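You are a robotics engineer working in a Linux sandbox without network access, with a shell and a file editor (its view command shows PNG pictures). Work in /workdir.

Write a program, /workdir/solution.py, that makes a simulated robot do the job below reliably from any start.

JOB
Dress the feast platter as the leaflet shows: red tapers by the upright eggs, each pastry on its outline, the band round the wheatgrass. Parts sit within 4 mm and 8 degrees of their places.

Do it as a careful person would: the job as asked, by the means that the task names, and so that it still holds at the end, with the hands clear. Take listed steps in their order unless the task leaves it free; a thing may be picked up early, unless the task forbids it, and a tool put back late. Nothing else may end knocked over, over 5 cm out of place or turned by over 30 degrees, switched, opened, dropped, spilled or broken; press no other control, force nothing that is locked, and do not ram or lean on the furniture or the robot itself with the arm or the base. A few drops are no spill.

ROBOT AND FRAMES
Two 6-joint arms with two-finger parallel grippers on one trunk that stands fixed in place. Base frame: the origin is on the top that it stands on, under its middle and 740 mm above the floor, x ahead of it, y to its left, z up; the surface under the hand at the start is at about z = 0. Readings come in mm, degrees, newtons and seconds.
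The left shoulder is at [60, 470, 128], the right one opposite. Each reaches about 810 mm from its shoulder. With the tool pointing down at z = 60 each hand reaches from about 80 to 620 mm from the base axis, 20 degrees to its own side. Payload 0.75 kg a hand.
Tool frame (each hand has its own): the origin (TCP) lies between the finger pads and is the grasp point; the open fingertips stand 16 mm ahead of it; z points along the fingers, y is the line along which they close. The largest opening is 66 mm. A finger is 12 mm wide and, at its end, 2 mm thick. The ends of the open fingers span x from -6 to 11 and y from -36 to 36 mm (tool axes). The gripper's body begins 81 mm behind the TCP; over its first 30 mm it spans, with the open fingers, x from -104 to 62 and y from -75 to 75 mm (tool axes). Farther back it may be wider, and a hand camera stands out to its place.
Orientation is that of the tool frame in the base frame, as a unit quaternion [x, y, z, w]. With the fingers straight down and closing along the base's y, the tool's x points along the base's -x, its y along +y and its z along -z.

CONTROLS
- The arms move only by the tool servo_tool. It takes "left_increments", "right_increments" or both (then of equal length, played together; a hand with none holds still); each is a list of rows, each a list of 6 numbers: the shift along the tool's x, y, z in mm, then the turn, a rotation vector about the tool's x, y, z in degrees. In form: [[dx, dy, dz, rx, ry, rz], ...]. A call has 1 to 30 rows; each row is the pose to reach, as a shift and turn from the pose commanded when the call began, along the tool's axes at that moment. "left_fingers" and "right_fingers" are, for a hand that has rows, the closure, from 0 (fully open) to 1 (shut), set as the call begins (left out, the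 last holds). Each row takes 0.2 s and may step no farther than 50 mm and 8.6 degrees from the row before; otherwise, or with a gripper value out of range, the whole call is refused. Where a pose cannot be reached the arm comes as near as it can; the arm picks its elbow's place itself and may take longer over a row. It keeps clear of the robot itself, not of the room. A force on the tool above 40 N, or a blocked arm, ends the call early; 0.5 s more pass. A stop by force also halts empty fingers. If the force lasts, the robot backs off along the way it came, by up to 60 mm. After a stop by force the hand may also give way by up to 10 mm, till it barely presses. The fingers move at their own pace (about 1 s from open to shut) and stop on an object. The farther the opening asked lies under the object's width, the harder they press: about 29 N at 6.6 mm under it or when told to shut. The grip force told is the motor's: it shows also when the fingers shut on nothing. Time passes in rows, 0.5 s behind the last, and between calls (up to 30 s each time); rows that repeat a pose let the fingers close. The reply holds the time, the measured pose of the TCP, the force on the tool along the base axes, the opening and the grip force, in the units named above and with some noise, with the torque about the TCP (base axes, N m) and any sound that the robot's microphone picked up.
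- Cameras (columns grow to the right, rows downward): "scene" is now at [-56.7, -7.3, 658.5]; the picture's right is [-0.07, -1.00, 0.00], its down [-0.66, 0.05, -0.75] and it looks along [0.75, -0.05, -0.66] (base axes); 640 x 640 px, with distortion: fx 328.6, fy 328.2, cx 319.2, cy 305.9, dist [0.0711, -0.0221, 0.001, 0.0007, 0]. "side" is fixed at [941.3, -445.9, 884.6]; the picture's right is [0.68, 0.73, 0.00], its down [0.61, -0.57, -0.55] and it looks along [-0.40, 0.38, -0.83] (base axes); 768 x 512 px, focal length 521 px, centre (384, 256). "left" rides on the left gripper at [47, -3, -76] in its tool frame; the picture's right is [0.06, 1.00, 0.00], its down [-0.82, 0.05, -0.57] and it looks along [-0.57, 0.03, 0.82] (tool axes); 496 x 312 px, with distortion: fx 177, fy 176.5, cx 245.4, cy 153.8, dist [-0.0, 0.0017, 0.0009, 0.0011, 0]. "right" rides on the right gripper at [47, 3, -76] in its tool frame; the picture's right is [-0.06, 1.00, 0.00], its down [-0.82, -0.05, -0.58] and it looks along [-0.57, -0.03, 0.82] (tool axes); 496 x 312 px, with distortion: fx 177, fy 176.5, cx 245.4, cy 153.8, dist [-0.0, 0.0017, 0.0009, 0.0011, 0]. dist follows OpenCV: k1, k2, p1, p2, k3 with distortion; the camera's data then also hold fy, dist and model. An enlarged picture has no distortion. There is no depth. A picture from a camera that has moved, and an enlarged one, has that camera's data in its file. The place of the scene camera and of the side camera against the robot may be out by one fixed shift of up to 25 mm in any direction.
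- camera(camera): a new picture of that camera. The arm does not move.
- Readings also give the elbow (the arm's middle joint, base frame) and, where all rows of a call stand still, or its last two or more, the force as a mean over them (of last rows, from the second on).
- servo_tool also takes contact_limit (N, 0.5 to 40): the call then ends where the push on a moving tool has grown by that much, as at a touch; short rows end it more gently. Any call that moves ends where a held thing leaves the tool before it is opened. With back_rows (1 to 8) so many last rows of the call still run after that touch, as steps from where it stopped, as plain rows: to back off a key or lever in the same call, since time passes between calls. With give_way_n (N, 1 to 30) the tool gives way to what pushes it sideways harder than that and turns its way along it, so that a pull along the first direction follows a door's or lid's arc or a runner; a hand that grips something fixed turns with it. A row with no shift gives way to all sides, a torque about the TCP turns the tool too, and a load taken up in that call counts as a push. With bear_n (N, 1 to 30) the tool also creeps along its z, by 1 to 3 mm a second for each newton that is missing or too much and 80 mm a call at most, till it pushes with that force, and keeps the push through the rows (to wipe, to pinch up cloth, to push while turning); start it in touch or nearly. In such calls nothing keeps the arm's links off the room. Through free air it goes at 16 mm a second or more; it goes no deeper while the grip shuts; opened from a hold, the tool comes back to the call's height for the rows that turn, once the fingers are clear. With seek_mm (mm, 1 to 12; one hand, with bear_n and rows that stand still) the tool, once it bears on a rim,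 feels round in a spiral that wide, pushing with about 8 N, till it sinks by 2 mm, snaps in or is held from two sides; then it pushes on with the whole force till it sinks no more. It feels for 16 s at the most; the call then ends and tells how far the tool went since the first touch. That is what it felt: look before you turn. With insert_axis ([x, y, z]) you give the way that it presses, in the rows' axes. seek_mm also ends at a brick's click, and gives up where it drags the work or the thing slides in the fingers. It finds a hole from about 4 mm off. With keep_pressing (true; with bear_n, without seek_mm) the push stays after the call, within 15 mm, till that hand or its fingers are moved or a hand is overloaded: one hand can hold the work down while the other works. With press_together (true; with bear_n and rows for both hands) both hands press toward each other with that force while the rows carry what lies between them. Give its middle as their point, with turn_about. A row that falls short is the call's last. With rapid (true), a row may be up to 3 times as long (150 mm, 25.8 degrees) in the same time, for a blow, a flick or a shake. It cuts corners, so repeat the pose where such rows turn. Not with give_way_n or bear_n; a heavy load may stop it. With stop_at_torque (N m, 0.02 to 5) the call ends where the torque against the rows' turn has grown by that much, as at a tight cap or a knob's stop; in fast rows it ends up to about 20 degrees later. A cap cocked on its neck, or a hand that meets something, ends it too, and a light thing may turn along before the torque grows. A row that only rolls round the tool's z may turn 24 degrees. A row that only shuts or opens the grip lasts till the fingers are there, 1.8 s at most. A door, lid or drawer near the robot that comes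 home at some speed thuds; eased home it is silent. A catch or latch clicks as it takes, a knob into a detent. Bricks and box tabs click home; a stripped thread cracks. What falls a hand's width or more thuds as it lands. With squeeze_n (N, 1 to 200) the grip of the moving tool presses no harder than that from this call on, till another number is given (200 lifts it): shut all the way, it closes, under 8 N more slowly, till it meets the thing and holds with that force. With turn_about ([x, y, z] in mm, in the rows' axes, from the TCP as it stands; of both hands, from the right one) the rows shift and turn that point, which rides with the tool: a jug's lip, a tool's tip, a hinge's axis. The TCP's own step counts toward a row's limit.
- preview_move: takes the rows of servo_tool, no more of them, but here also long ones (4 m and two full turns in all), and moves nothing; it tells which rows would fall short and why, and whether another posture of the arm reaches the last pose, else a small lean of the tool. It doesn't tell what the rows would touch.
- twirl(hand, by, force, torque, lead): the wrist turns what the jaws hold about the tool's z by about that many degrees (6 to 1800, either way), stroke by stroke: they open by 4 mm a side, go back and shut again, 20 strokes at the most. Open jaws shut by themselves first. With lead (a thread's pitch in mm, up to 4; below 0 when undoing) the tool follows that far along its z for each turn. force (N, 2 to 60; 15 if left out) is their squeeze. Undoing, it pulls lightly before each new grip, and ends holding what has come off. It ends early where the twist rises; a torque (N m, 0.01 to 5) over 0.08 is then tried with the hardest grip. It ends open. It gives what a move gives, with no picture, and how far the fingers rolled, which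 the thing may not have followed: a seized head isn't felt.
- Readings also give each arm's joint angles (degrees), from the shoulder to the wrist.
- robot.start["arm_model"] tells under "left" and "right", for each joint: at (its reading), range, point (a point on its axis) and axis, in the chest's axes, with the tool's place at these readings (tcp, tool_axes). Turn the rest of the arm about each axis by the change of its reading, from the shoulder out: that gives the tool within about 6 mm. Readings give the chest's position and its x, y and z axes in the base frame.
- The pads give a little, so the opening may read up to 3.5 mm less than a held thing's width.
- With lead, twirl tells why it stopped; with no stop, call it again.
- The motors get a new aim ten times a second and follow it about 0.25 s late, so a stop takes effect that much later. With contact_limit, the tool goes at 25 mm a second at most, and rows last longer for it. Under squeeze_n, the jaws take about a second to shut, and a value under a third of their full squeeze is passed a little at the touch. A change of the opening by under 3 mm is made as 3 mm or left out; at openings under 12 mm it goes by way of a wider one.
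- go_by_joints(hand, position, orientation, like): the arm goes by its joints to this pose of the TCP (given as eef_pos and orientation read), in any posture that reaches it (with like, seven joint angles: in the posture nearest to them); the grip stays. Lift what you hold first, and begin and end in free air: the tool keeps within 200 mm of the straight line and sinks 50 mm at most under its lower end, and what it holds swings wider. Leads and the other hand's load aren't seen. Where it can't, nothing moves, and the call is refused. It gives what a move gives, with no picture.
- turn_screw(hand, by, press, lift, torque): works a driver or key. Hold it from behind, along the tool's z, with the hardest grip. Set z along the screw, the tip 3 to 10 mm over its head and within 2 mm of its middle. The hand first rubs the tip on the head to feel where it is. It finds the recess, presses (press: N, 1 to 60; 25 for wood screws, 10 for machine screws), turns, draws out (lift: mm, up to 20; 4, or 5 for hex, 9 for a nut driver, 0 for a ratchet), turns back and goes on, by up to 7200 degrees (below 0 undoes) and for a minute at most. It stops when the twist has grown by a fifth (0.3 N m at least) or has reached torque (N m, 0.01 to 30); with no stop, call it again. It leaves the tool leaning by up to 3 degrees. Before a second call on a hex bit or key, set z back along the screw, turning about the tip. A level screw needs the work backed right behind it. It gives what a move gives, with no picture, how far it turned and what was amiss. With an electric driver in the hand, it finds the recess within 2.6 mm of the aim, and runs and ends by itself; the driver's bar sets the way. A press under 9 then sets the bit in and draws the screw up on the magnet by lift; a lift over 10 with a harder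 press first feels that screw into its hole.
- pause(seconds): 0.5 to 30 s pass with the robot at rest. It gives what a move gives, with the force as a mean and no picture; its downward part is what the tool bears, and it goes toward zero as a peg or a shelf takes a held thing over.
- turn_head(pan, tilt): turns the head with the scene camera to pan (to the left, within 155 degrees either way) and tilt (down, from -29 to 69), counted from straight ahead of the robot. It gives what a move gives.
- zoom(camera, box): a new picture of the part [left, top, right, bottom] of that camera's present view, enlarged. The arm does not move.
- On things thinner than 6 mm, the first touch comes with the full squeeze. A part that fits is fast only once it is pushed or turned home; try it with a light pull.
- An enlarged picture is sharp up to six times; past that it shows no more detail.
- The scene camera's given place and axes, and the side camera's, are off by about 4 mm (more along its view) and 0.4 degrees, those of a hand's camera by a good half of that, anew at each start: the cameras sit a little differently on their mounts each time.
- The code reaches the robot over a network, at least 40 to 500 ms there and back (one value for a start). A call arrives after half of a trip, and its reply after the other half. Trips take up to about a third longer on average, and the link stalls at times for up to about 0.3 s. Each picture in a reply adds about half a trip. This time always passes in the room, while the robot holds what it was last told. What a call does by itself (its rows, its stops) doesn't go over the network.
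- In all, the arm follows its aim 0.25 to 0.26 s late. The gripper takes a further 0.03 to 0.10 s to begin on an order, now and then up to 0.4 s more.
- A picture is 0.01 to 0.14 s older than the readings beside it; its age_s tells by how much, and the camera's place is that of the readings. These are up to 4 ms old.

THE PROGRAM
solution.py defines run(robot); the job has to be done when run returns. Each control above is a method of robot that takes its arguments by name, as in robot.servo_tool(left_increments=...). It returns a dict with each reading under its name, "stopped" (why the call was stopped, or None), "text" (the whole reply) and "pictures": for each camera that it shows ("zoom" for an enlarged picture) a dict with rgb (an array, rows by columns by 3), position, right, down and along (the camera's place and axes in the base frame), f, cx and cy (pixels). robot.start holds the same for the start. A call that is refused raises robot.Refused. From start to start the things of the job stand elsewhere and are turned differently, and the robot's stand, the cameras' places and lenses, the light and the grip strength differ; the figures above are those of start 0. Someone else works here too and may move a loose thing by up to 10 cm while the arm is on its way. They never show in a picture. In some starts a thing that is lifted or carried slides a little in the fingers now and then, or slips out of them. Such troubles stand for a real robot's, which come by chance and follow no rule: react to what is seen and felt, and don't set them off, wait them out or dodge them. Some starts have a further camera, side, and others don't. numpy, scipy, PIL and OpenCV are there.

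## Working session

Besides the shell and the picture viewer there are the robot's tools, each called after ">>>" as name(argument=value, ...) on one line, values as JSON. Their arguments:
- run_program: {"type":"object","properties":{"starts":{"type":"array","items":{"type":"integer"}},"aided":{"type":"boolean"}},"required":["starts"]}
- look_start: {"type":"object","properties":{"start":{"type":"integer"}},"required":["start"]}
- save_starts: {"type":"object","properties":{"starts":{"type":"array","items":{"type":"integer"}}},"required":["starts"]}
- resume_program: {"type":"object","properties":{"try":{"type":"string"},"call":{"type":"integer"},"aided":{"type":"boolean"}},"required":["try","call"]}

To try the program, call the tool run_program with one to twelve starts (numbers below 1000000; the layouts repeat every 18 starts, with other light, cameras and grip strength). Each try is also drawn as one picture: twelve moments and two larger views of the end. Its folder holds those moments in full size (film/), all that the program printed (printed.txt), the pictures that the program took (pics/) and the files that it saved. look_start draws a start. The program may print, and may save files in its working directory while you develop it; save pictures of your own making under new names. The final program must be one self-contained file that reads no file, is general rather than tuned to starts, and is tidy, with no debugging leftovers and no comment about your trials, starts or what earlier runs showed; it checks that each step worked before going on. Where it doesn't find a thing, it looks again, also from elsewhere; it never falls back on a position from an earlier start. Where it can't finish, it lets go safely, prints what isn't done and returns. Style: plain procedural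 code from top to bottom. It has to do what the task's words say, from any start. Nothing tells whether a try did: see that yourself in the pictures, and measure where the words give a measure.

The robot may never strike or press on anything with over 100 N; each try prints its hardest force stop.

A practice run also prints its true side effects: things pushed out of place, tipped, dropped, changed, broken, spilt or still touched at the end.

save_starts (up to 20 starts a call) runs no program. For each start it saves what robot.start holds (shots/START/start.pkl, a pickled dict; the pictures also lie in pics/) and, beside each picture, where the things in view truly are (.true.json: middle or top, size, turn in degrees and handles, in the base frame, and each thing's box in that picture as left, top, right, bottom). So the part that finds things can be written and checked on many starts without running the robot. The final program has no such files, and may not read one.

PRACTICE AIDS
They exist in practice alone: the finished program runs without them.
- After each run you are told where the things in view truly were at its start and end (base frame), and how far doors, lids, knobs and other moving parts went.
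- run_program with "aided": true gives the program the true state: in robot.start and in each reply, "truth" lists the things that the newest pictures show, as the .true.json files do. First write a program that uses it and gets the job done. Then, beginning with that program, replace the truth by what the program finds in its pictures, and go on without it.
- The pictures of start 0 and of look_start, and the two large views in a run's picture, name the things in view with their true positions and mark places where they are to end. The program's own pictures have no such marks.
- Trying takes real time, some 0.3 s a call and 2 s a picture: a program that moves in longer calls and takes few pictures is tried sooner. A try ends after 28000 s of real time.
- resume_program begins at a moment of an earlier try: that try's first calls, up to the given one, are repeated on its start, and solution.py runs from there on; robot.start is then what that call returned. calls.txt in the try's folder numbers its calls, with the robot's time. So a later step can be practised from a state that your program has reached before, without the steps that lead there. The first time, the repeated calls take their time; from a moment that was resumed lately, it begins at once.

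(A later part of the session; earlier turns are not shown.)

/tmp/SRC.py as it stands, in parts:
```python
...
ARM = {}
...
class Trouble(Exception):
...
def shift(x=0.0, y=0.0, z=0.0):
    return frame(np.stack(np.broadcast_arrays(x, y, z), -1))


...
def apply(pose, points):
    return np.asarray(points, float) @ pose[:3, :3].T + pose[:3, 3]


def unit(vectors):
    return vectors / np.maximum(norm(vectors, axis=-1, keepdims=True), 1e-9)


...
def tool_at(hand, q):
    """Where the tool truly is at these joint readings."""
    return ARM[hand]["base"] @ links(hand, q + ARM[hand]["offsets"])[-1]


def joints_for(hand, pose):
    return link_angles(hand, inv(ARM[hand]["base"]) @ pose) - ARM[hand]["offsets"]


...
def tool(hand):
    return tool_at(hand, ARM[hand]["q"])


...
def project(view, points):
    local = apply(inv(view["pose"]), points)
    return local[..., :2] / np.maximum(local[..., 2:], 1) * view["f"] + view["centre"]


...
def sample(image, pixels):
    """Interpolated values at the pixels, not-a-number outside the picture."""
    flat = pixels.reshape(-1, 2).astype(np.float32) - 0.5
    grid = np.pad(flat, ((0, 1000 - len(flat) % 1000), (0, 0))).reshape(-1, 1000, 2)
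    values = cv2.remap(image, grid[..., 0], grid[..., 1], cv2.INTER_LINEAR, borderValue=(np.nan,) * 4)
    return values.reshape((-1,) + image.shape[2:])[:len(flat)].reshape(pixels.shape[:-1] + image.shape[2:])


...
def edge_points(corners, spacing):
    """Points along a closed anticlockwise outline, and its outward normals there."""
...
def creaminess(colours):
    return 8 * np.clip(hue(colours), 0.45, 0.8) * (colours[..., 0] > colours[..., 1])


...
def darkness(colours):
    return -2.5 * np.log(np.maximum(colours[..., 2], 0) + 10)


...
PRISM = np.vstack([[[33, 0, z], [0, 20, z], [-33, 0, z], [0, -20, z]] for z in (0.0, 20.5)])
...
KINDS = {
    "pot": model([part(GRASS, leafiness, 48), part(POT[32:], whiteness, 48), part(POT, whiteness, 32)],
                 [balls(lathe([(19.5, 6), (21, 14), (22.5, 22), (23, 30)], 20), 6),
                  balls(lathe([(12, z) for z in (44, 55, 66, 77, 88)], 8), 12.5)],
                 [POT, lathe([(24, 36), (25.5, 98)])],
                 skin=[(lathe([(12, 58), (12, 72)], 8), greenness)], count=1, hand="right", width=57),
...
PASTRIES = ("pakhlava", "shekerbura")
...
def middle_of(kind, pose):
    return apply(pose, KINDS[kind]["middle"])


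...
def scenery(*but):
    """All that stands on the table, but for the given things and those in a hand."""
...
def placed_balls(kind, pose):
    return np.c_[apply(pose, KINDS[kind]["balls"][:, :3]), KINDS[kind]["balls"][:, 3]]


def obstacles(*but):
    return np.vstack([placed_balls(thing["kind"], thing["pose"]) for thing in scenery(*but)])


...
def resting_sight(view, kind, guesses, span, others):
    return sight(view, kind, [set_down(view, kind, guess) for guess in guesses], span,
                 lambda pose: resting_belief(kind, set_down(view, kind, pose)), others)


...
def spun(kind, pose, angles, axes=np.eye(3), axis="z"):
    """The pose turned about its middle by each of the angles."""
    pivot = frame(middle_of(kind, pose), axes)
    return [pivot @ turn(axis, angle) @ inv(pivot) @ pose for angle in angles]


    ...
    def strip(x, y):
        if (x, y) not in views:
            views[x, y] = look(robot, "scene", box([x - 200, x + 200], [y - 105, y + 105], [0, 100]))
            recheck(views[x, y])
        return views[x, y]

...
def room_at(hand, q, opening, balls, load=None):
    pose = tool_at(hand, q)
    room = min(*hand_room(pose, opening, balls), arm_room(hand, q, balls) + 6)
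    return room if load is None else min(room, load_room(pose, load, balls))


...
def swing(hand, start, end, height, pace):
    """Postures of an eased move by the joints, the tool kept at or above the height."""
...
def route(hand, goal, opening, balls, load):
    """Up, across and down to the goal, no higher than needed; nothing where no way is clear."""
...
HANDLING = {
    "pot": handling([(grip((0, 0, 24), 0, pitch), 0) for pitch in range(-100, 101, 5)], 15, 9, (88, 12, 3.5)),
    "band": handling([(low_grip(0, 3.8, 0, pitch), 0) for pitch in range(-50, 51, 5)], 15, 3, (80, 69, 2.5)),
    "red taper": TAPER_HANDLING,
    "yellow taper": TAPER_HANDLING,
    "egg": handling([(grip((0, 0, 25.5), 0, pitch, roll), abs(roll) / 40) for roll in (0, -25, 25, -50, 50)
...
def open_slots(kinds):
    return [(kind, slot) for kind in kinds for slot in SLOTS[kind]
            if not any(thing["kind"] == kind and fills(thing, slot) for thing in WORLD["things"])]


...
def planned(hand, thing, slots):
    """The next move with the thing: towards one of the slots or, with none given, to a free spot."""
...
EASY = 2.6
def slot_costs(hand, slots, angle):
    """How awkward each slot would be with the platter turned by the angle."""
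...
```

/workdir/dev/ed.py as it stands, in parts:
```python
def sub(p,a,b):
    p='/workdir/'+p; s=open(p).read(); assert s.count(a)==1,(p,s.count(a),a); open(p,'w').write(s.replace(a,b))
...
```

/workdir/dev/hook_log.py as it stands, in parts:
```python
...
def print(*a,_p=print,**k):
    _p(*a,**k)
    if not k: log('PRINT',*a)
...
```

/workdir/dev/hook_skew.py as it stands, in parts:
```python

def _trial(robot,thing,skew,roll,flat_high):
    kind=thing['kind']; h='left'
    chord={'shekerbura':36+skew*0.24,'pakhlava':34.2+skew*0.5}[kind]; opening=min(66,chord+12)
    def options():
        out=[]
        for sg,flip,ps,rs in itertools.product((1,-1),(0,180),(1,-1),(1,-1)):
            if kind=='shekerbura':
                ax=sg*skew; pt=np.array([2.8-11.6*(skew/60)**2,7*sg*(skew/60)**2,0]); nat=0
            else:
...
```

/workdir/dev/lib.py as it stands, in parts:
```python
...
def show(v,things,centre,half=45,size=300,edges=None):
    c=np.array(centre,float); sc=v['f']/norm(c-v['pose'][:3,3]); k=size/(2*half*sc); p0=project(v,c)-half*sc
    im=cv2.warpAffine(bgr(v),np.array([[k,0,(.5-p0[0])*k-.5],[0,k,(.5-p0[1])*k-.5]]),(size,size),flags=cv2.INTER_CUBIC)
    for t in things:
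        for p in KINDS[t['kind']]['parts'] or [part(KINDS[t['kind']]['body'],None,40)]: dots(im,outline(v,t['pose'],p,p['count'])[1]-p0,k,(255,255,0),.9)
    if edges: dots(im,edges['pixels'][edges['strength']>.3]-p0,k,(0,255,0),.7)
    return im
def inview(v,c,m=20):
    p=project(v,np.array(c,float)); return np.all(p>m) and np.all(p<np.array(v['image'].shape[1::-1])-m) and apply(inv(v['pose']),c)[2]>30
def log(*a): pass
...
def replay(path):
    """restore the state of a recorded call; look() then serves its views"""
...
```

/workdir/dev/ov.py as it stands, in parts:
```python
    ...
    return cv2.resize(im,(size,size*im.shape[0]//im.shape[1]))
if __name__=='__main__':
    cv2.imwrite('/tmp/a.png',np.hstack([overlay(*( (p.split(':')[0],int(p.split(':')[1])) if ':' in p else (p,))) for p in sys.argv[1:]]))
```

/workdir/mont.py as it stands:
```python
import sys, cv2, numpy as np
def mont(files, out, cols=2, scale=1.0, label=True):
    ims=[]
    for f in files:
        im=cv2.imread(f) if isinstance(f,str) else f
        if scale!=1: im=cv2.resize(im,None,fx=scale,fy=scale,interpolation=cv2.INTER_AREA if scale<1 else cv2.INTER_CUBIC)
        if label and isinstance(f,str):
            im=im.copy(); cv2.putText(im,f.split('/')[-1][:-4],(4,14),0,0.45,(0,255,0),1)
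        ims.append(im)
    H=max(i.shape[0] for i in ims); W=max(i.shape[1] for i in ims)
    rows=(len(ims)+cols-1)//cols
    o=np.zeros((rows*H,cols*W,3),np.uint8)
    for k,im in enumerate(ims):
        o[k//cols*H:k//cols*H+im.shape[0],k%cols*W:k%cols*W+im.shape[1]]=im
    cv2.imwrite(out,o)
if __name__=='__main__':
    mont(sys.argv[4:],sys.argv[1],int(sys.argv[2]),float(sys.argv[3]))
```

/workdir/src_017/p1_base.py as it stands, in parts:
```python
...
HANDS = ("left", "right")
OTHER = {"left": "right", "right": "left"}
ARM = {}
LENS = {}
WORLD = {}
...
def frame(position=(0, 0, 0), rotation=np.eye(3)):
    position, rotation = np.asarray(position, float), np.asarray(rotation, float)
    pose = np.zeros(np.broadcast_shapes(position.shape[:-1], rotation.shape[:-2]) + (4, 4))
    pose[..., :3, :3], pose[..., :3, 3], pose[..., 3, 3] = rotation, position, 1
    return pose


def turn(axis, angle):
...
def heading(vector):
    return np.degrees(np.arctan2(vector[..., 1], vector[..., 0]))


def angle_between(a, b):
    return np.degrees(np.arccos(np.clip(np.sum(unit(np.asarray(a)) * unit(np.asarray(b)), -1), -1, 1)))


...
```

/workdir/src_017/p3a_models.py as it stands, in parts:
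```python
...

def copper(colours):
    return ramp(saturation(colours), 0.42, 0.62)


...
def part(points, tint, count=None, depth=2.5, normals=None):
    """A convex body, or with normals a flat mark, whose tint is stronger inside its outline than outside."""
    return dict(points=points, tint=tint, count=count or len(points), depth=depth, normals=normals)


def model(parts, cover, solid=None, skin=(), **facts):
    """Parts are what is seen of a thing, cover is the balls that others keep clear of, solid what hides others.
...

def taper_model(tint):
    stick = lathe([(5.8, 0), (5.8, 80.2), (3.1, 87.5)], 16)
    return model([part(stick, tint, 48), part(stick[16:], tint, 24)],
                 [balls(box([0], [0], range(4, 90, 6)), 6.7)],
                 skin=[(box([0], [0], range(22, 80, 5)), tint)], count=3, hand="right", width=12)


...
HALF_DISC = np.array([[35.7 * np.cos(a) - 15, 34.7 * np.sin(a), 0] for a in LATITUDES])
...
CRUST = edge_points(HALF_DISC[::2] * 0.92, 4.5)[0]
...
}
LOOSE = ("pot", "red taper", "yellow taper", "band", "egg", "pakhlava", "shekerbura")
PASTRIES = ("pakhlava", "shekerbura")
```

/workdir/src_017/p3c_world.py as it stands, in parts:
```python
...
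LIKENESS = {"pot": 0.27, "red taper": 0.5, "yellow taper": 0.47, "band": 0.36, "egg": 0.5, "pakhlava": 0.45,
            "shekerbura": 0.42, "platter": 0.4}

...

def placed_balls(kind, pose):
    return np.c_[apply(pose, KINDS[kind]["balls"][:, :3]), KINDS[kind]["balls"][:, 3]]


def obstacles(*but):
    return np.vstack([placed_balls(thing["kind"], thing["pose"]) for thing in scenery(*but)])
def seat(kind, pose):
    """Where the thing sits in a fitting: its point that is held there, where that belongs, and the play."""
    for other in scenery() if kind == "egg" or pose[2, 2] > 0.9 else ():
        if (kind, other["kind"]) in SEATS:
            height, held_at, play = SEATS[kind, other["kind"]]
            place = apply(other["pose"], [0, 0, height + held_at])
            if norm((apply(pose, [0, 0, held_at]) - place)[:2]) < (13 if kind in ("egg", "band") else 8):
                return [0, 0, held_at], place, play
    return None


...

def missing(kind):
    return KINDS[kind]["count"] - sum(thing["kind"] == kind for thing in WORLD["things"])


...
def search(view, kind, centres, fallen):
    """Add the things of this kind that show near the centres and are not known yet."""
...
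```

```bash
cd /workdir && grep -h TRIAL runs/018_start*/log.txt | grep -v skip | sed -E 's/^.*TRIAL //; s/ +/ /g; s/\[ /[/g; s/flat_high/fh/' | sort -k1,1 -k3,3n -k5,5n -k7,7n | python3 -c "
import sys,re
for l in sys.stdin:
    m=re.match(r'(\w+) skew (\d+) roll (\d+) fh (\d) (.*) gap (\S+) (\S+) inhand (.*) after (.*) ax (\S+)',l)
    if not m: print(l.strip()); continue
    f=lambda s:[float(x) for x in s.strip('[] ').split()] if s[0]=='[' else None
    i,a=f(m[8]),f(m[9])
    print(m[1],m[2],m[3],m[4],m[5][:8],m[6],m[7],'in',i and '%.0f %.0f %.0f | %.0f %.0f %.0f'%tuple(i),'after',a and '%.0f %.0f | %.0f'%(a[0],a[1],a[5]),'ax',m[10])
"; grep -c "TRIAL skip" runs/018_start*/log.txt
```

```text
pak 0 12 0 ok 35.2 35.2 in -0 0 -0 | 0 1 0 after -0 2 | 1 ax 59
pak 0 12 0 ok 35.2 35.2 in 0 -0 -0 | -0 0 1 after -0 2 | -0 ax -59
pak 0 12 0 ok 36.3 34.3 in -2 -1 -8 | -1 0 1 after -0 -2 | 1 ax 59
pak 0 20 0 ok 36.8 36.8 in -0 1 -1 | 0 0 1 after 0 2 | 1 ax 59
pak 0 20 0 ok 37.1 37.1 in 0 1 0 | 0 0 0 after 0 1 | 1 ax 59
pak 0 28 0 lost 28.5 0.0 in None after -5 -7 | -3 ax 59
pak 0 28 0 lost 30.8 0.0 in None after -5 -10 | 6 ax 59
pak 0 28 0 ok 25.0 24.6 in -0 0 0 | -0 0 -0 after 4 8 | 4 ax 59
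pak 14 0 0 ok 35.5 35.5 in 2 0 -0 | 1 -3 5 after 0 1 | 9 ax -45
pak 14 0 0 ok 37.8 36.0 in 0 0 -0 | -0 -0 0 after 2 -1 | -4 ax 45
pak 14 12 0 e held t 38.8 0.0 in None after 7 3 | -10 ax 45
pak 14 12 0 ok 39.0 35.8 in -0 -2 -4 | -1 0 4 after -0 -0 | 4 ax -45
pak 14 20 0 ok 37.1 37.1 in -0 1 -0 | 0 -0 1 after -0 2 | 2 ax -45
pak 14 20 0 ok 38.0 38.0 in -0 1 -0 | 0 0 -0 after -1 0 | 0 ax 45
pak 28 12 0 ok 39.4 39.0 in -1 -2 -1 | -1 -0 13 after -2 -1 | 14 ax -31
pak 28 20 0 e held t 37.8 0.0 in None after -3 -2 | -19 ax 31
pak 28 28 0 e held t 23.8 0.0 in None after 7 -8 | 13 ax -31
pak 28 28 0 ok 22.2 22.2 in -0 -0 0 | 0 0 0 after -5 6 | 13 ax -31
pak 40 0 0 e held t 37.8 0.0 in None after 2 8 | 40 ax -19
pak 40 0 0 ok 34.7 34.3 in 4 6 -1 | -9 -4 35 after 4 6 | 38 ax -19
pak 40 0 0 ok 37.8 35.6 in -5 -7 -5 | 8 4 29 after -6 -10 | 34 ax -19
pak 40 12 0 e held t 52.2 0.0 in None after 10 -1 | 10 ax -19
pak 40 12 0 ok 37.4 35.5 in 0 -0 0 | 0 -0 -0 after -3 -0 | -34 ax 19
pak 40 20 0 e held t 37.8 0.0 in None after 33 12 | -34 ax 19
pak 40 20 0 lost 16.4 0.0 in None after -8 -13 | -27 ax 19
pak 40 20 0 lost 37.4 0.0 in None after -5 6 | 11 ax -19
pak 40 28 0 e held t 23.4 0.0 in None after -8 -8 | -22 ax 19
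she 0 10 0 ok 33.8 33.8 in 1 0 -0 | -0 0 -1 after 2 -3 | -2 ax 0
she 0 10 0 ok 34.0 34.0 in 0 0 -0 | -0 0 -0 after 2 -0 | 1 ax 0
she 0 10 0 ok 34.0 34.0 in 2 1 -1 | -0 1 1 after 2 1 | 2 ax 0
she 0 10 1 ok 34.3 34.3 in 0 0 0 | 0 -0 -0 after 0 -2 | 0 ax 0
she 0 10 1 ok 34.6 34.6 in 0 0 -0 | 1 -0 -1 after -2 14 | -2 ax 0
she 0 10 1 ok 34.7 34.7 in -0 0 0 | 0 -0 -1 after -1 0 | -1 ax 0
she 0 15 0 ok 32.5 32.5 in 1 1 0 | -0 0 -3 after 4 -3 | -4 ax 0
she 0 15 0 ok 32.8 32.8 in 3 -1 -0 | 1 -0 -2 after 3 -2 | -3 ax 0
she 0 15 0 ok 33.5 33.5 in 2 0 0 | -0 -0 -4 after 2 -1 | -5 ax 0
she 0 15 0 ok 34.3 34.3 in 1 0 -1 | 0 1 -0 after 3 0 | -1 ax 0
she 0 15 1 ok 34.2 34.5 in -0 0 -0 | -0 -0 0 after -3 -1 | -1 ax 0
she 0 20 0 ok 33.4 33.6 in 2 1 -2 | 3 1 1 after 4 -2 | 1 ax 0
she 0 20 0 ok 33.6 33.6 in 3 -4 -2 | -2 2 -2 after 4 6 | -1 ax 0
she 0 20 1 ok 33.7 33.3 in -2 -1 -1 | -1 -1 1 after -2 -0 | 1 ax 0
she 30 0 0 ok 37.4 37.6 in -0 -0 1 | -0 1 3 after 2 -6 | 7 ax 30
she 30 0 0 ok 40.1 40.1 in -1 -1 -2 | 0 1 -5 after None ax -30
she 30 0 1 e held t 39.0 0.0 in None after None ax -30
she 30 0 1 ok 40.2 40.2 in 0 -0 -0 | -0 -0 -0 after 0 1 | -1 ax -30
she 30 10 1 ok 35.9 35.5 in 2 -6 -2 | 0 -2 11 after -2 5 | -164 ax 30
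she 30 10 1 ok 37.2 37.2 in -1 0 1 | 5 3 6 after -1 -3 | 6 ax 30
she 30 10 1 ok 38.8 38.8 in -0 0 0 | -0 0 -1 after -0 1 | -0 ax -30
she 30 15 0 lost 23.0 0.0 in None after 7 -3 | 13 ax 30
she 30 15 0 missed 14.2 0.0 in None after 12 -21 | 9 ax 30
she 30 15 0 ok 32.0 32.0 in 3 -5 -1 | 0 3 17 after 4 -4 | 17 ax 30
she 30 15 1 ok 37.1 35.9 in -2 -3 -2 | 0 -4 7 after -2 -4 | 7 ax 30
she 30 20 0 e held t 17.6 0.0 in None after 10 1 | -10 ax -30
she 45 0 0 ok 36.0 36.0 in 3 -6 1 | -2 1 16 after 4 -6 | 16 ax 45
she 45 0 0 ok 37.0 36.8 in 3 -6 -1 | -0 -1 13 after 2 -7 | 14 ax 45
she 45 0 1 e held t 36.3 0.0 in None after 4 7 | -18 ax -45
she 45 0 1 ok 35.0 33.4 in 4 4 -2 | 1 2 -5 after 3 7 | -17 ax -45
she 45 0 1 ok 35.4 35.4 in 2 -7 -2 | 0 2 18 after 2 -8 | 19 ax 45
she 45 10 0 e held t 33.8 0.0 in None after -1 -10 | 16 ax 45
she 45 10 0 e held t 40.6 0.0 in None after -3 -4 | 3 ax 45
she 45 10 1 e held t 37.8 0.0 in None after -3 8 | -13 ax -45
she 45 10 1 ok 33.0 32.3 in 0 0 -0 | 0 0 0 after 1 8 | -20 ax -45
she 45 15 0 e held t 23.5 0.0 in None after 11 10 | -24 ax -45
she 45 15 0 missed 0.0 0.0 in None after 24 20 | -24 ax -45
she 45 15 0 missed 13.3 0.0 in None after 14 -16 | 22 ax 45
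she 45 15 1 e held t 35.5 0.0 in None after None ax -45
she 45 15 1 e held t 37.7 0.0 in None after -4 -4 | 3 ax 45
she 45 20 0 e held t 21.2 0.0 in None after 7 3 | -19 ax -45
she 45 20 0 e held t 22.1 0.0 in None after 10 -5 | 24 ax 45
she 60 0 0 e held t 24.8 0.0 in None after 11 -10 | 26 ax 60
she 60 0 0 e held t 31.0 0.0 in None after 11 -13 | 25 ax 60
she 60 0 0 e held t 33.0 0.0 in None after 8 11 | -22 ax -60
she 60 0 1 e held t 23.5 0.0 in None after None ax 60
she 60 0 1 e held t 25.2 0.0 in None after -15 5 | -28 ax -60
she 60 0 1 e held t 28.5 0.0 in None after 15 14 | -25 ax -60
she 60 0 1 e held t 32.6 0.0 in None after 9 9 | -21 ax -60
she 60 10 0 e held t 20.3 0.0 in None after 6 -13 | 17 ax 60
she 60 10 0 missed 0.0 0.0 in None after None ax 60
she 60 10 1 e held t 26.2 0.0 in None after 9 8 | -28 ax -60
she 60 15 0 lost 24.6 0.0 in None after -4 1 | 11 ax 60
she 60 15 0 missed 0.0 0.0 in None after 17 -22 | 14 ax 60
she 60 15 0 missed 0.0 0.0 in None after 20 12 | -31 ax -60
she 60 15 0 missed 0.0 0.0 in None after 21 22 | -21 ax -60
she 60 15 1 e held t 18.0 0.0 in None after -1 -15 | 10 ax 60
she 60 15 1 e held t 22.6 0.0 in None after 9 16 | -28 ax -60
she 60 15 1 e held t 29.2 0.0 in None after 2 12 | -19 ax -60
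she 60 20 0 lost 18.0 0.0 in None after 6 2 | -9 ax -60
she 60 20 0 missed 11.5 0.0 in None after 12 3 | -28 ax -60
she 60 20 0 missed 8.2 0.0 in None after 15 7 | -28 ax -60
she 60 20 1 e held t 18.2 0.0 in None after -0 -15 | 13 ax 60
trouble the left hand did not get to its place
trouble the left hand did not get to its place
trouble the pakhlava is no longer where it was
trouble the pakhlava is no longer where it was
trouble the shekerbura is no longer where it was
trouble the shekerbura is no longer where it was
trouble the shekerbura is no longer where it was
trouble the shekerbura is no longer where it was
runs/018_start1/log.txt:3
runs/018_start13/log.txt:4
runs/018_start2/log.txt:0
runs/018_start4/log.txt:1
runs/018_start5/log.txt:2
runs/018_start8/log.txt:4
```

```bash
cd /workdir
for d in runs/018_start*; do grep -B1 -A0 -H "no longer where" $d/log.txt | grep -E "no longer" | cut -c1-110; done; ls runs/018_start8/rec*inspect* | head -3; cat dev/t_recheck.py | head -30
```

```text
runs/018_start1/log.txt: 190/ 68  379s TRIAL trouble the shekerbura is no longer where it was
runs/018_start1/log.txt: 289/ 96  554s PRINT Trouble: the shekerbura is no longer where it was
runs/018_start13/log.txt: 411/140  709s TRIAL trouble the pakhlava is no longer where it was
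runs/018_start2/log.txt:  96/ 50  178s TRIAL trouble the shekerbura is no longer where it was
runs/018_start2/log.txt: 192/ 66  356s TRIAL trouble the pakhlava is no longer where it was
runs/018_start4/log.txt: 221/ 78  415s TRIAL trouble the shekerbura is no longer where it was
runs/018_start5/log.txt: 274/ 93  468s TRIAL trouble the shekerbura is no longer where it was
runs/018_start8/log.txt: 353/102  695s PRINT Trouble: the pakhlava is no longer where it was
runs/018_start8/rec0068_inspect.pkl
runs/018_start8/rec0096_inspect.pkl
runs/018_start8/rec0108_inspect.pkl
# for every recorded survey: how do the in-place things score at their pose, and what would a refit do
exec(open('/workdir/dev/lib.py').read())
out=[]
for d in sys.argv[2:]:
    for f in sorted(glob.glob(d+'/rec*_survey.pkl'))[3:45]:
        r=replay(f); v=find_platter(None)
        for t in WORLD['things']:
            kind,pose=t['kind'],t['pose']
            if not in_place(t): continue
            o=scenery(t); b=blockers(v,kind,pose,o); e=all_edges(v,pose,KINDS[kind]['parts'],1.2,b); a=agreement(e,pose)
            row=dict(f=f,kind=kind,clear=e['clear'].mean(),a=a,col=colouring(v,kind,pose,b))
            if row['clear']>=.3 and a<1.3*LIKENESS[kind]:
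                s=resting_sight(v,kind,spun(kind,pose,(0,-6,6)),8,o)
                row.update(a2=s['agreement'],vis=s['visible'],col2=s['colouring'],mis=min(misplacement(kind,s['pose'],WORLD['platter']@x) for x in SLOTS[kind]),mis0=min(misplacement(kind,pose,WORLD['platter']@x) for x in SLOTS[kind]))
            out.append(row)
        for kind,sl in open_slots(LOOSE):
            pose=WORLD['platter']@sl; b=blockers(v,kind,pose,scenery()); e=all_edges(v,pose,KINDS[kind]['parts'],1.2,b)
            out.append(dict(f=f,kind=kind+' EMPTY',clear=e['clear'].mean(),a=agreement(e,pose),col=colouring(v,kind,pose,b)))
pickle.dump(out,open(sys.argv[1],'wb'))
```

```bash
cd /workdir && cat > /tmp/a.py <<'E'
exec(open('/workdir/dev/lib.py').read())
ims=[]
for s,c in ((1,190),(1,289),(13,411),(2,96),(2,192),(4,221),(5,274),(8,353)):
    f=[f for f in sorted(glob.glob('runs/018_start%d/rec*_inspect.pkl'%s)) if int(f.split('rec')[1][:4])<c][-1]
    r=replay(f); h,t=r['args']; v=r['views'][0]; c=middle_of(t['kind'],t['pose'])
    seen=resting_sight(v,t['kind'],spun(t['kind'],t['pose'],(0,-6,6)),9,scenery(t))
    far=resting_sight(t['view'],t['kind'],[seen['pose']],9,scenery(t))
    print(f,t['kind'],t['pose'][:3,3],'a %.2f vis %.2f col %.2f'%(seen['agreement'],seen['visible'],seen['colouring']),'far %.2f'%far['agreement'],middle_of(t['kind'],seen['pose'])-c,middle_of(t['kind'],far['pose'])-c)
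    ims.append(np.vstack([show(v,[t],c,55,240),show(t['view'],[t],c,55,240)]))
cv2.imwrite('/tmp/o.png',np.vstack([np.hstack(ims[:4]),np.hstack(ims[4:])]))
E
python3 /tmp/a.py
```

```text
runs/018_start1/rec0189_inspect.pkl shekerbura [582.5 339.8  10.1] a 0.50 vis 1.00 col 1.00 far 0.38 [-0.  -0.6 -0.3] [-7.3  8.6  0.1]
runs/018_start1/rec0288_inspect.pkl shekerbura [579.8 351.9  10. ] a 0.49 vis 1.00 col 1.00 far 0.77 [ 0.6 -6.6  0.6] [ -0.5 -16.1   0.6]
runs/018_start13/rec0410_inspect.pkl pakhlava [494.8 339.9  10. ] a 0.91 vis 1.00 col 0.91 far 0.77 [-0.5 -0.1  0.1] [-11.9  10.6   0.2]
runs/018_start2/rec0095_inspect.pkl shekerbura [551.5 324.6  10. ] a 0.45 vis 1.00 col 1.00 far 0.21 [-0.5  0.2 -0.1] [-8.3  4.8  0.2]
runs/018_start2/rec0191_inspect.pkl pakhlava [420.  264.8  10.1] a 0.76 vis 0.97 col 0.96 far 0.36 [-0.3 -0.3  0.4] [-6.4  9.1  0.5]
runs/018_start4/rec0220_inspect.pkl shekerbura [586.6 322.7  10.1] a 0.74 vis 1.00 col 1.00 far 0.52 [ 0.  -0.2  0.3] [10.5  7.9  0.2]
runs/018_start5/rec0273_inspect.pkl shekerbura [515.6 364.9  10.1] a 0.57 vis 0.92 col 0.98 far 0.60 [ 3.3 -1.   0.1] [ 9.6 -6.9  0.3]
runs/018_start8/rec0352_inspect.pkl pakhlava [485.6 282.7  10.2] a 0.08 vis 1.00 col 0.48 far 0.77 [-3.1 -9.6  0. ] [-0.2 -0.2  0.2]
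```

View /tmp/o.png

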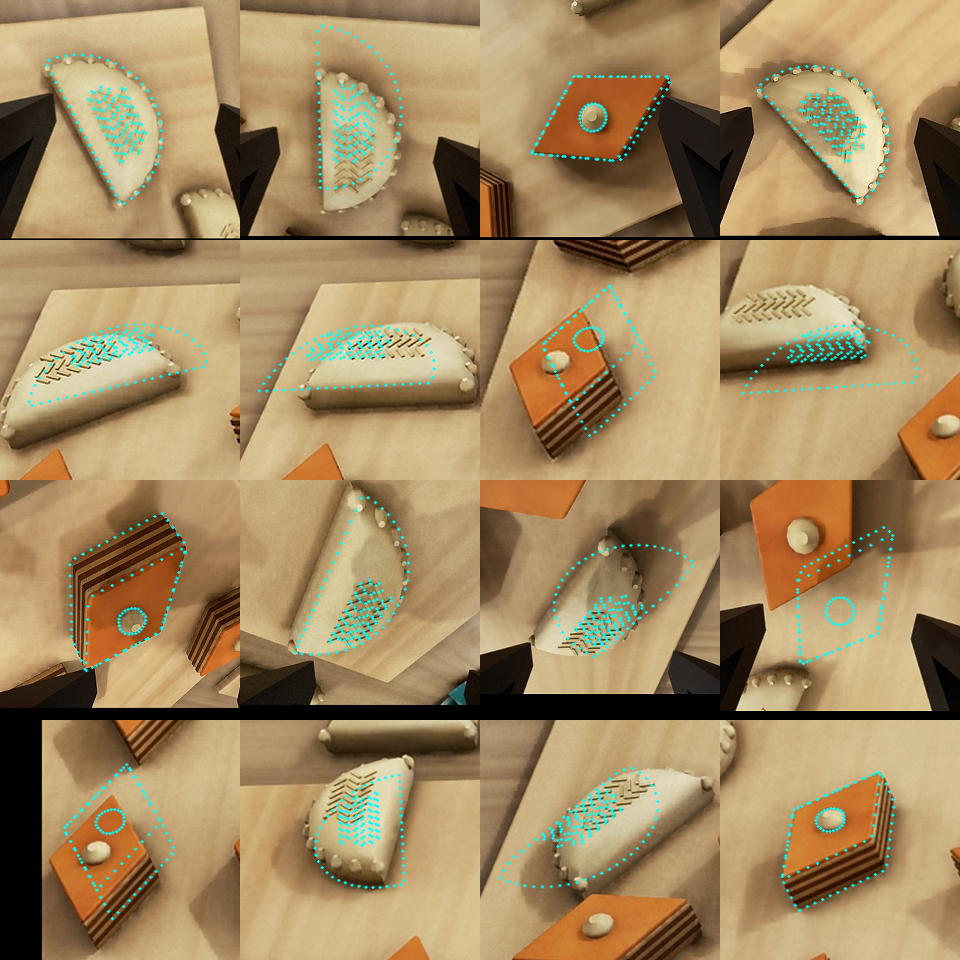

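```bash
cd /workdir && cat > /tmp/a.py <<'E'
exec(open('/workdir/dev/lib.py').read())
rows=[]
for path,c in (('runs/017_start12/rec0840_survey.pkl',(594,148,17)),('runs/017_start16/rec0825_survey.pkl',(550,200,20))):
    r=replay(path); c=np.array(c,float)
    v=max([v for v in r['views'] if inview(v,c,60)],key=lambda v:v['f']); ims=[show(v,[],c,50,260)]
    for f in (bakedness,lambda c:(creaminess(c)-3.6)/2.8,lambda c:(darkness(c)+13)/5,saturation):
        ims.append(show(dict(v,image=np.repeat(255*f(v['image'])[...,None],3,2)),[],c,50,260))
    rows.append(np.hstack(ims))
cv2.imwrite('/tmp/o.png',np.vstack(rows))
r=replay('runs/017_start12/rec0840_survey.pkl'); print([ (t['centre'],t.get('tilt'),t.get('turn'),t.get('size')) for t in r['truth'] if 'pakh' in t['name']], r['off'])
E
python3 /tmp/a.py
```

```text
[([614.0, 54.0, 19.0], 0, None, [66.0, 40.0, 28.0]), ([662.0, -60.0, 19.0], 0, None, [66.0, 40.0, 28.0]), ([589.0, -157.0, 19.0], 0, None, [66.0, 40.0, 28.0]), ([594.0, 148.0, 17.0], 90, None, [66.0, 40.0, 28.0])] [1.3 4.4 0. ]
```

View /tmp/o.png

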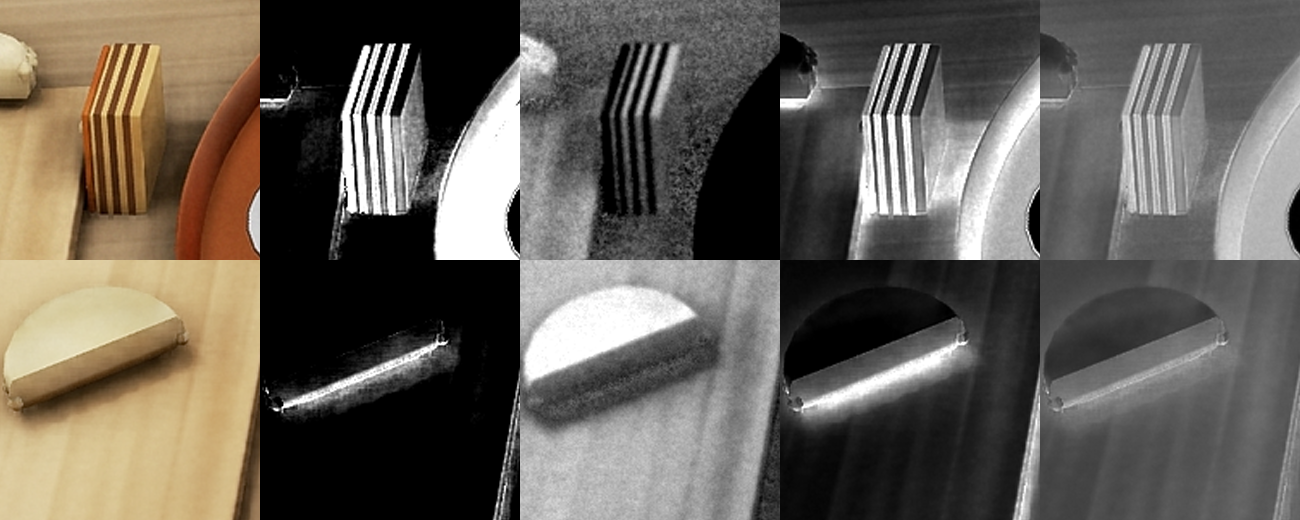

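```bash
cd /workdir && cat > /tmp/a.py <<'E'
exec(open('/workdir/dev/lib.py').read())
prof=[]; z=np.arange(-2,23,.25)
for f in sorted(glob.glob('runs/018_start*/rec*_inspect.pkl')):
    r=replay(f); h,t=r['args']
    if t['kind']!='pakhlava': continue
    v=r['views'][0]; s=resting_sight(v,'pakhlava',[t['pose']],5,scenery(t))
    if s['agreement']<.7: continue
    P,N=edge_points(PRISM[:4],38)
    for p,n in zip(P,N):
        w=apply(s['pose'],p); e=unit(v['pose'][:3,3]-w)
        if e@(s['pose'][:3,:3]@n)>.45:
            c=sample(v['image'],project(v,apply(s['pose'],p+z[:,None]*[0,0,1])))
            if not np.isnan(c).any(): prof.append(c/c.mean())
print(len(prof)); c=np.median(prof,0)*80
for zz,cc in zip(z[::2],c[::2]): print(zz,cc.round(),'#'*int(cc[1]/4))
E
python3 /tmp/a.py
```

```text
8
-2.0 [146. 104.  58.] ##########################
-1.5 [146. 104.  60.] #########################
-1.0 [144. 103.  58.] #########################
-0.5 [134.  92.  48.] #######################
0.0 [122.  78.  35.] ###################
0.5 [123.  76.  29.] ##################
1.0 [130.  81.  29.] ####################
1.5 [137.  83.  28.] ####################
2.0 [142.  85.  29.] #####################
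2.5 [144.  87.  30.] #####################
3.0 [145.  89.  33.] ######################
3.5 [118.  65.  26.] ################
4.0 [67. 26.  7.] ######
4.5 [60. 18.  4.] ####
5.0 [62. 20.  8.] ####
5.5 [62. 21.  5.] #####
6.0 [73. 23.  3.] #####
6.5 [120.  67.  25.] ################
7.0 [156.  99.  40.] ########################
7.5 [160. 100.  35.] ########################
8.0 [155.  98.  36.] ########################
8.5 [160. 100.  40.] ########################
9.0 [116.  64.  25.] ###############
9.5 [73. 25.  2.] ######
10.0 [73. 25.  8.] ######
10.5 [71. 24.  7.] ######
11.0 [74. 26.  7.] ######
11.5 [88. 38.  9.] #########
12.0 [150.  97.  44.] ########################
12.5 [174. 114.  47.] ############################
13.0 [177. 113.  43.] ############################
13.5 [166. 106.  47.] ##########################
14.0 [99. 51. 13.] ############
14.5 [76. 29.  6.] #######
15.0 [76. 28.  8.] #######
15.5 [77. 27.  8.] ######
16.0 [76. 25.  5.] ######
16.5 [98. 41. 11.] ##########
17.0 [160. 102.  44.] #########################
17.5 [164. 102.  40.] #########################
18.0 [169. 109.  42.] ###########################
18.5 [172. 112.  50.] ###########################
19.0 [171. 104.  41.] ##########################
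19.5 [171.  72.  16.] ##################
20.0 [183.  71.  11.] #################
20.5 [199.  81.  12.] ####################
21.0 [223.  96.  17.] ########################
21.5 [250. 114.  24.] ############################
22.0 [295. 147.  47.] ####################################
22.5 [341. 185.  77.] ##############################################
```

```bash
cd /workdir && cat > dev/t_route.py <<'E'
# re-plan the carry that follows each first has_slid after a take; print its top and what limits it
exec(open('/workdir/dev/lib.py').read())
def carries(dirs):
    for d in dirs:
        L=open(d+'/log.txt').read().split('\n')
        for i,l in enumerate(L):
            if ' route ' in l and 'rows' in l and ' plan ' in L[i-1] and 'final 1' in L[i-1] and ' held' in L[i-2] and 'fingers' in L[i-3]:
                c=int(l.split('/')[0]); f=[f for f in sorted(glob.glob(d+'/rec*_has_slid.pkl')) if int(f.split('rec')[1][:4])<c][-1]
                r=replay(f); h=r['args'][0]; t=ARM[h]['held']; t['pose']=tool(h)@t['in_hand']
                sl=open_slots([t['kind']]); costs=slot_costs(h,sl,0)
                try: m=planned(h,t,[s for (_,s),c in zip(sl,costs) if c<=max(EASY,costs.min())])
                except Trouble: continue
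                yield f,h,t,m,float(l.split()[-1])
if __name__=='__main__':
  out={}
  for f,h,t,m,old in carries(sys.argv[1:]):
    load=placed_balls(t['kind'],t['in_hand']); goal=shift(z=HANDLING[t['kind']]['rise'])@m['put']; t0=time.time()
    p=route(h,goal,ARM[h]['gap'],obstacles(),load); dt=time.time()-t0
    T=tool_at(h,np.array(p)); low=max(apply(x@t['in_hand'],KINDS[t['kind']]['body'])[:,2].min() for x in T)
    out.setdefault(t['kind'],[]).append(low)
    if low>70 and t['kind'] in PASTRIES:
        p0=swing(h,tool(h),goal,0,30); why=min(((room_at(h,q,ARM[h]['gap'],placed_balls(o['kind'],o['pose']),load),o['kind']) for q in p0 for o in scenery() if o['kind']!='board'),key=lambda x:x[0])
        print(f[5:30],t['kind'][:3],t['pose'][:2,3].round(),m['goal'][:2,3].round(),'old %.0f base %.0f rows %d %.1fs'%(old,low,len(p),dt),'%.0f %s'%why,'dq',(joints_for(h,goal)-ARM[h]['q']).round())
  for k,v in out.items(): print(k,len(v),np.percentile(v,[25,50,75,90,100]).round())
E
timeout 550 python3 dev/t_route.py runs/017_start{9,16,12,3}
```

```text
017_start9/rec0583_has_sl pak [410. 230.] [386. -52.] old 149 base 126 rows 26 0.1s 4 yellow taper dq [ 30.  39. -64. -22.  25.  64.]
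017_start9/rec0741_has_sl she [593. 368.] [399.  28.] old 98 base 76 rows 26 0.1s -4 egg dq [ 44.  -0.   2.  -8.  -6. 105.]
017_start9/rec0802_has_sl she [577. 257.] [391.  18.] old 113 base 88 rows 40 0.1s -21 egg dq [ 38.  -3.   7. -22.  -4. 201.]
017_start16/rec0506_has_s pak [397. 200.] [398. -45.] old 137 base 75 rows 19 0.0s 5 yellow taper dq [ 21.  37. -63.  -4.  23.  25.]
017_start16/rec0570_has_s pak [662. 196.] [473.  66.] old 103 base 73 rows 18 0.0s -17 egg dq [ 15. -20.  38.  19.  -9. -51.]
017_start16/rec0747_has_s she [563. 177.] [405.  -2.] old 137 base 112 rows 24 0.1s -18 egg dq [ 21.  -1.   3.  10.  -2. -52.]
017_start16/rec0777_has_s she [615. 273.] [405.  -2.] old 122 base 100 rows 27 0.1s -19 egg dq [37. -5. 10. -6. -5. 71.]
017_start12/rec0699_has_s pak [407. 195.] [434.   5.] old 92 base 82 rows 22 0.1s -7 egg dq [ 16.  30. -53. -10.  18.  95.]
017_start12/rec0804_has_s pak [487. 366.] [420. -25.] old 111 base 87 rows 28 0.1s -14 egg dq [ 43.  35. -61.  -6.  23.  42.]
017_start12/rec1238_has_s she [560. 314.] [429. -88.] old 144 base 124 rows 36 0.2s -6 shekerbura dq [ 49.   1.  -1. -19. -42. 100.]
017_start3/rec0598_has_sl pak [517. 181.] [416. -37.] old 141 base 112 rows 28 0.1s 4 pakhlava dq [ 29.   3.  -6. -17. -19. 116.]
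017_start3/rec0683_has_sl pak [400. 278.] [437.  21.] old 100 base 78 rows 20 0.0s -5 egg dq [ 19.  41. -68.   3.  27. -16.]
017_start3/rec0764_has_sl she [557. 310.] [417. -39.] old 123 base 100 rows 30 0.1s -22 egg dq [ 42.   7. -11.  -7. -18. 100.]
017_start3/rec0853_has_sl she [698. 223.] [416. -40.] old 150 base 125 rows 44 0.3s -31 leaflet dq [  12.  -24.   45.   92.  -24. -157.]
pot 4 [94. 95. 96. 97. 98.]
band 4 [125. 126. 127. 127. 127.]
red taper 12 [ 69.  75. 124. 131. 132.]
yellow taper 11 [ 72.  82. 123. 126. 129.]
egg 12 [ 58.  77. 115. 126. 127.]
pakhlava 23 [ 52.  57.  74.  86. 126.]
shekerbura 12 [ 50.  82. 103. 123. 125.]
```

```bash
cd /workdir && cp -r src src_018 && cat > /tmp/e.py <<'E'
exec(open('/workdir/dev/ed.py').read())
sub('src/p1_base.py','''OTHER = {"left": "right", "right": "left"}\n''','')
# ---- models
sub('src/p3a_models.py','''def taper_model(tint):''','''def layers(attitude):
    """The edges of a pakhlava's dark layers on the side that this attitude turns up."""
    corners = PRISM[np.argsort(apply(attitude, PRISM[:4])[:, 2])[2:]]
    edges = list(itertools.product(np.linspace(0.1, 0.9, 9), enumerate((3.6, 6.5, 9, 11.6, 13.9, 16.6, 19.2))))
    points = [corners[0] * share + corners[1] * (1 - share) + [0, 0, z] for share, (_, z) in edges]
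    return part(np.array(points), darkness, depth=1.1, normals=np.array([[0, 0, k % 2 * 2 - 1] for _, (k, _) in edges]))


def fallen_model(sort, attitude, parts, skin, width):
    """A pastry that rests on another side than its base; parts and skin are given as for the upright one."""
    upright, body = KINDS[sort], apply(attitude, KINDS[sort]["body"])
    attitude = frame(-np.r_[(body.min(0) + body.max(0))[:2] / 2, body[:, 2].min()]) @ attitude
    for piece in parts:
        piece["points"] = apply(attitude, piece["points"])
        piece["normals"] = None if piece["normals"] is None else piece["normals"] @ attitude[:3, :3].T
    return model(parts, [placed_balls(sort, attitude)], [apply(attitude, upright["body"])],
                 [(apply(attitude, points), tint) for points, tint in skin], sort=sort, hand="left", width=width)


def placed_balls(kind, pose):
    return np.c_[apply(pose, KINDS[kind]["balls"][:, :3]), KINDS[kind]["balls"][:, 3]]


def taper_model(tint):''')
sub('src/p3c_world.py','''def placed_balls(kind, pose):
    return np.c_[apply(pose, KINDS[kind]["balls"][:, :3]), KINDS[kind]["balls"][:, 3]]


''','')
sub('src/p3a_models.py','''def copper(colours):''','''def lightness(colours):
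    return -darkness(colours)


def copper(colours):''')
sub('src/p3a_models.py','''LOOSE = ("pot", "red taper", "yellow taper", "band", "egg", "pakhlava", "shekerbura")
PASTRIES = ("pakhlava", "shekerbura")
''','''LAYERED = np.vstack([PRISM[:4] + [0, 0, 3.6], PRISM[4:]])
FALLEN = {f"pakhlava on its {side} side": fallen_model(
    "pakhlava", attitude, [layers(attitude), part(LAYERED, bakedness, 32), part(PRISM, creaminess, 32)], [], 20.5)
    for side, attitude in (("left", turn("x", 90) @ turn("z", 31.2)), ("right", turn("x", 90) @ turn("z", -31.2)))}
FALLEN["upturned shekerbura"] = fallen_model(
    "shekerbura", turn("x", 180) @ turn("y", -1.8), [part(HALF_DISC, creaminess, 48), part(HALF_DISC, lightness, 48)],
    [(CRUST * 0.6, doughiness)], 36)
KINDS.update(FALLEN)
LOOSE = ("pot", "red taper", "yellow taper", "band", "egg", "pakhlava", "shekerbura", *FALLEN)
PASTRIES = ("pakhlava", "shekerbura", *FALLEN)
''')
# ---- world
sub('src/p3c_world.py','''            "shekerbura": 0.42, "platter": 0.4}''','''            "shekerbura": 0.42, "platter": 0.4, **dict.fromkeys(FALLEN, 0.45)}''')
sub('src/p3c_world.py','''(13 if kind in ("egg", "band") else 8)''','''(8 if kind == "pot" else 13)''')
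sub('src/p3c_world.py','''def missing(kind):
    return KINDS[kind]["count"] - sum(thing["kind"] == kind for thing in WORLD["things"])
''','''def sort_of(kind):
    """What a thing is, whichever way up it lies."""
    return KINDS[kind].get("sort", kind)


def missing(kind):
    return KINDS[sort_of(kind)]["count"] - sum(sort_of(thing["kind"]) == sort_of(kind) for thing in WORLD["things"])
''')
E
python3 /tmp/e.py && cat > /tmp/a.py <<'E'
exec(open('/workdir/dev/lib.py').read())
ims=[]
for path,c,kinds in (('runs/017_start12/rec0840_survey.pkl',(594,148,17),list(FALLEN)[:2]),('runs/017_start16/rec0825_survey.pkl',(550,200,20),list(FALLEN)[2:])):
  for kind in kinds:
    r=replay(path); c=np.array(c,float); print(kind,missing(kind))
    v=max([v for v in r['views'] if inview(v,c,60)],key=lambda v:v['f'])
    _admit=globals().get('_admit',admit)
    def admit(s):
        ok=_admit(s); print('  ',s['pose'][:3,3],'yaw %.0f tilt %.0f a %.2f vis %.2f col %.2f'%(heading(s['pose'][:3,0]),angle_between(s['pose'][:3,2],[0,0,1]),s['agreement'],s['visible'],s['colouring']),ok); return ok
    t0=time.time(); n=len(WORLD['things']); search(v,kind,[c[:2]+[20,-20]],True); print(time.time()-t0)
    ims.append(show(v,WORLD['things'][n:],c,50,400))
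cv2.imwrite('/tmp/o.png',np.hstack(ims))
E
python3 /tmp/a.py
```

```text
pakhlava on its left side 1
   [576.5 154.8   1.6] yaw -173 tilt 8 a 0.60 vis 1.00 col 1.00 True
0.5413117408752441
pakhlava on its right side 1
   [588.9 150.4   0.1] yaw 174 tilt 1 a 0.51 vis 1.00 col 1.00 True
0.5446486473083496
upturned shekerbura 1
   [575.4 221.   10. ] yaw 31 tilt 0 a 0.53 vis 1.00 col 1.00 True
0.18272638320922852
```

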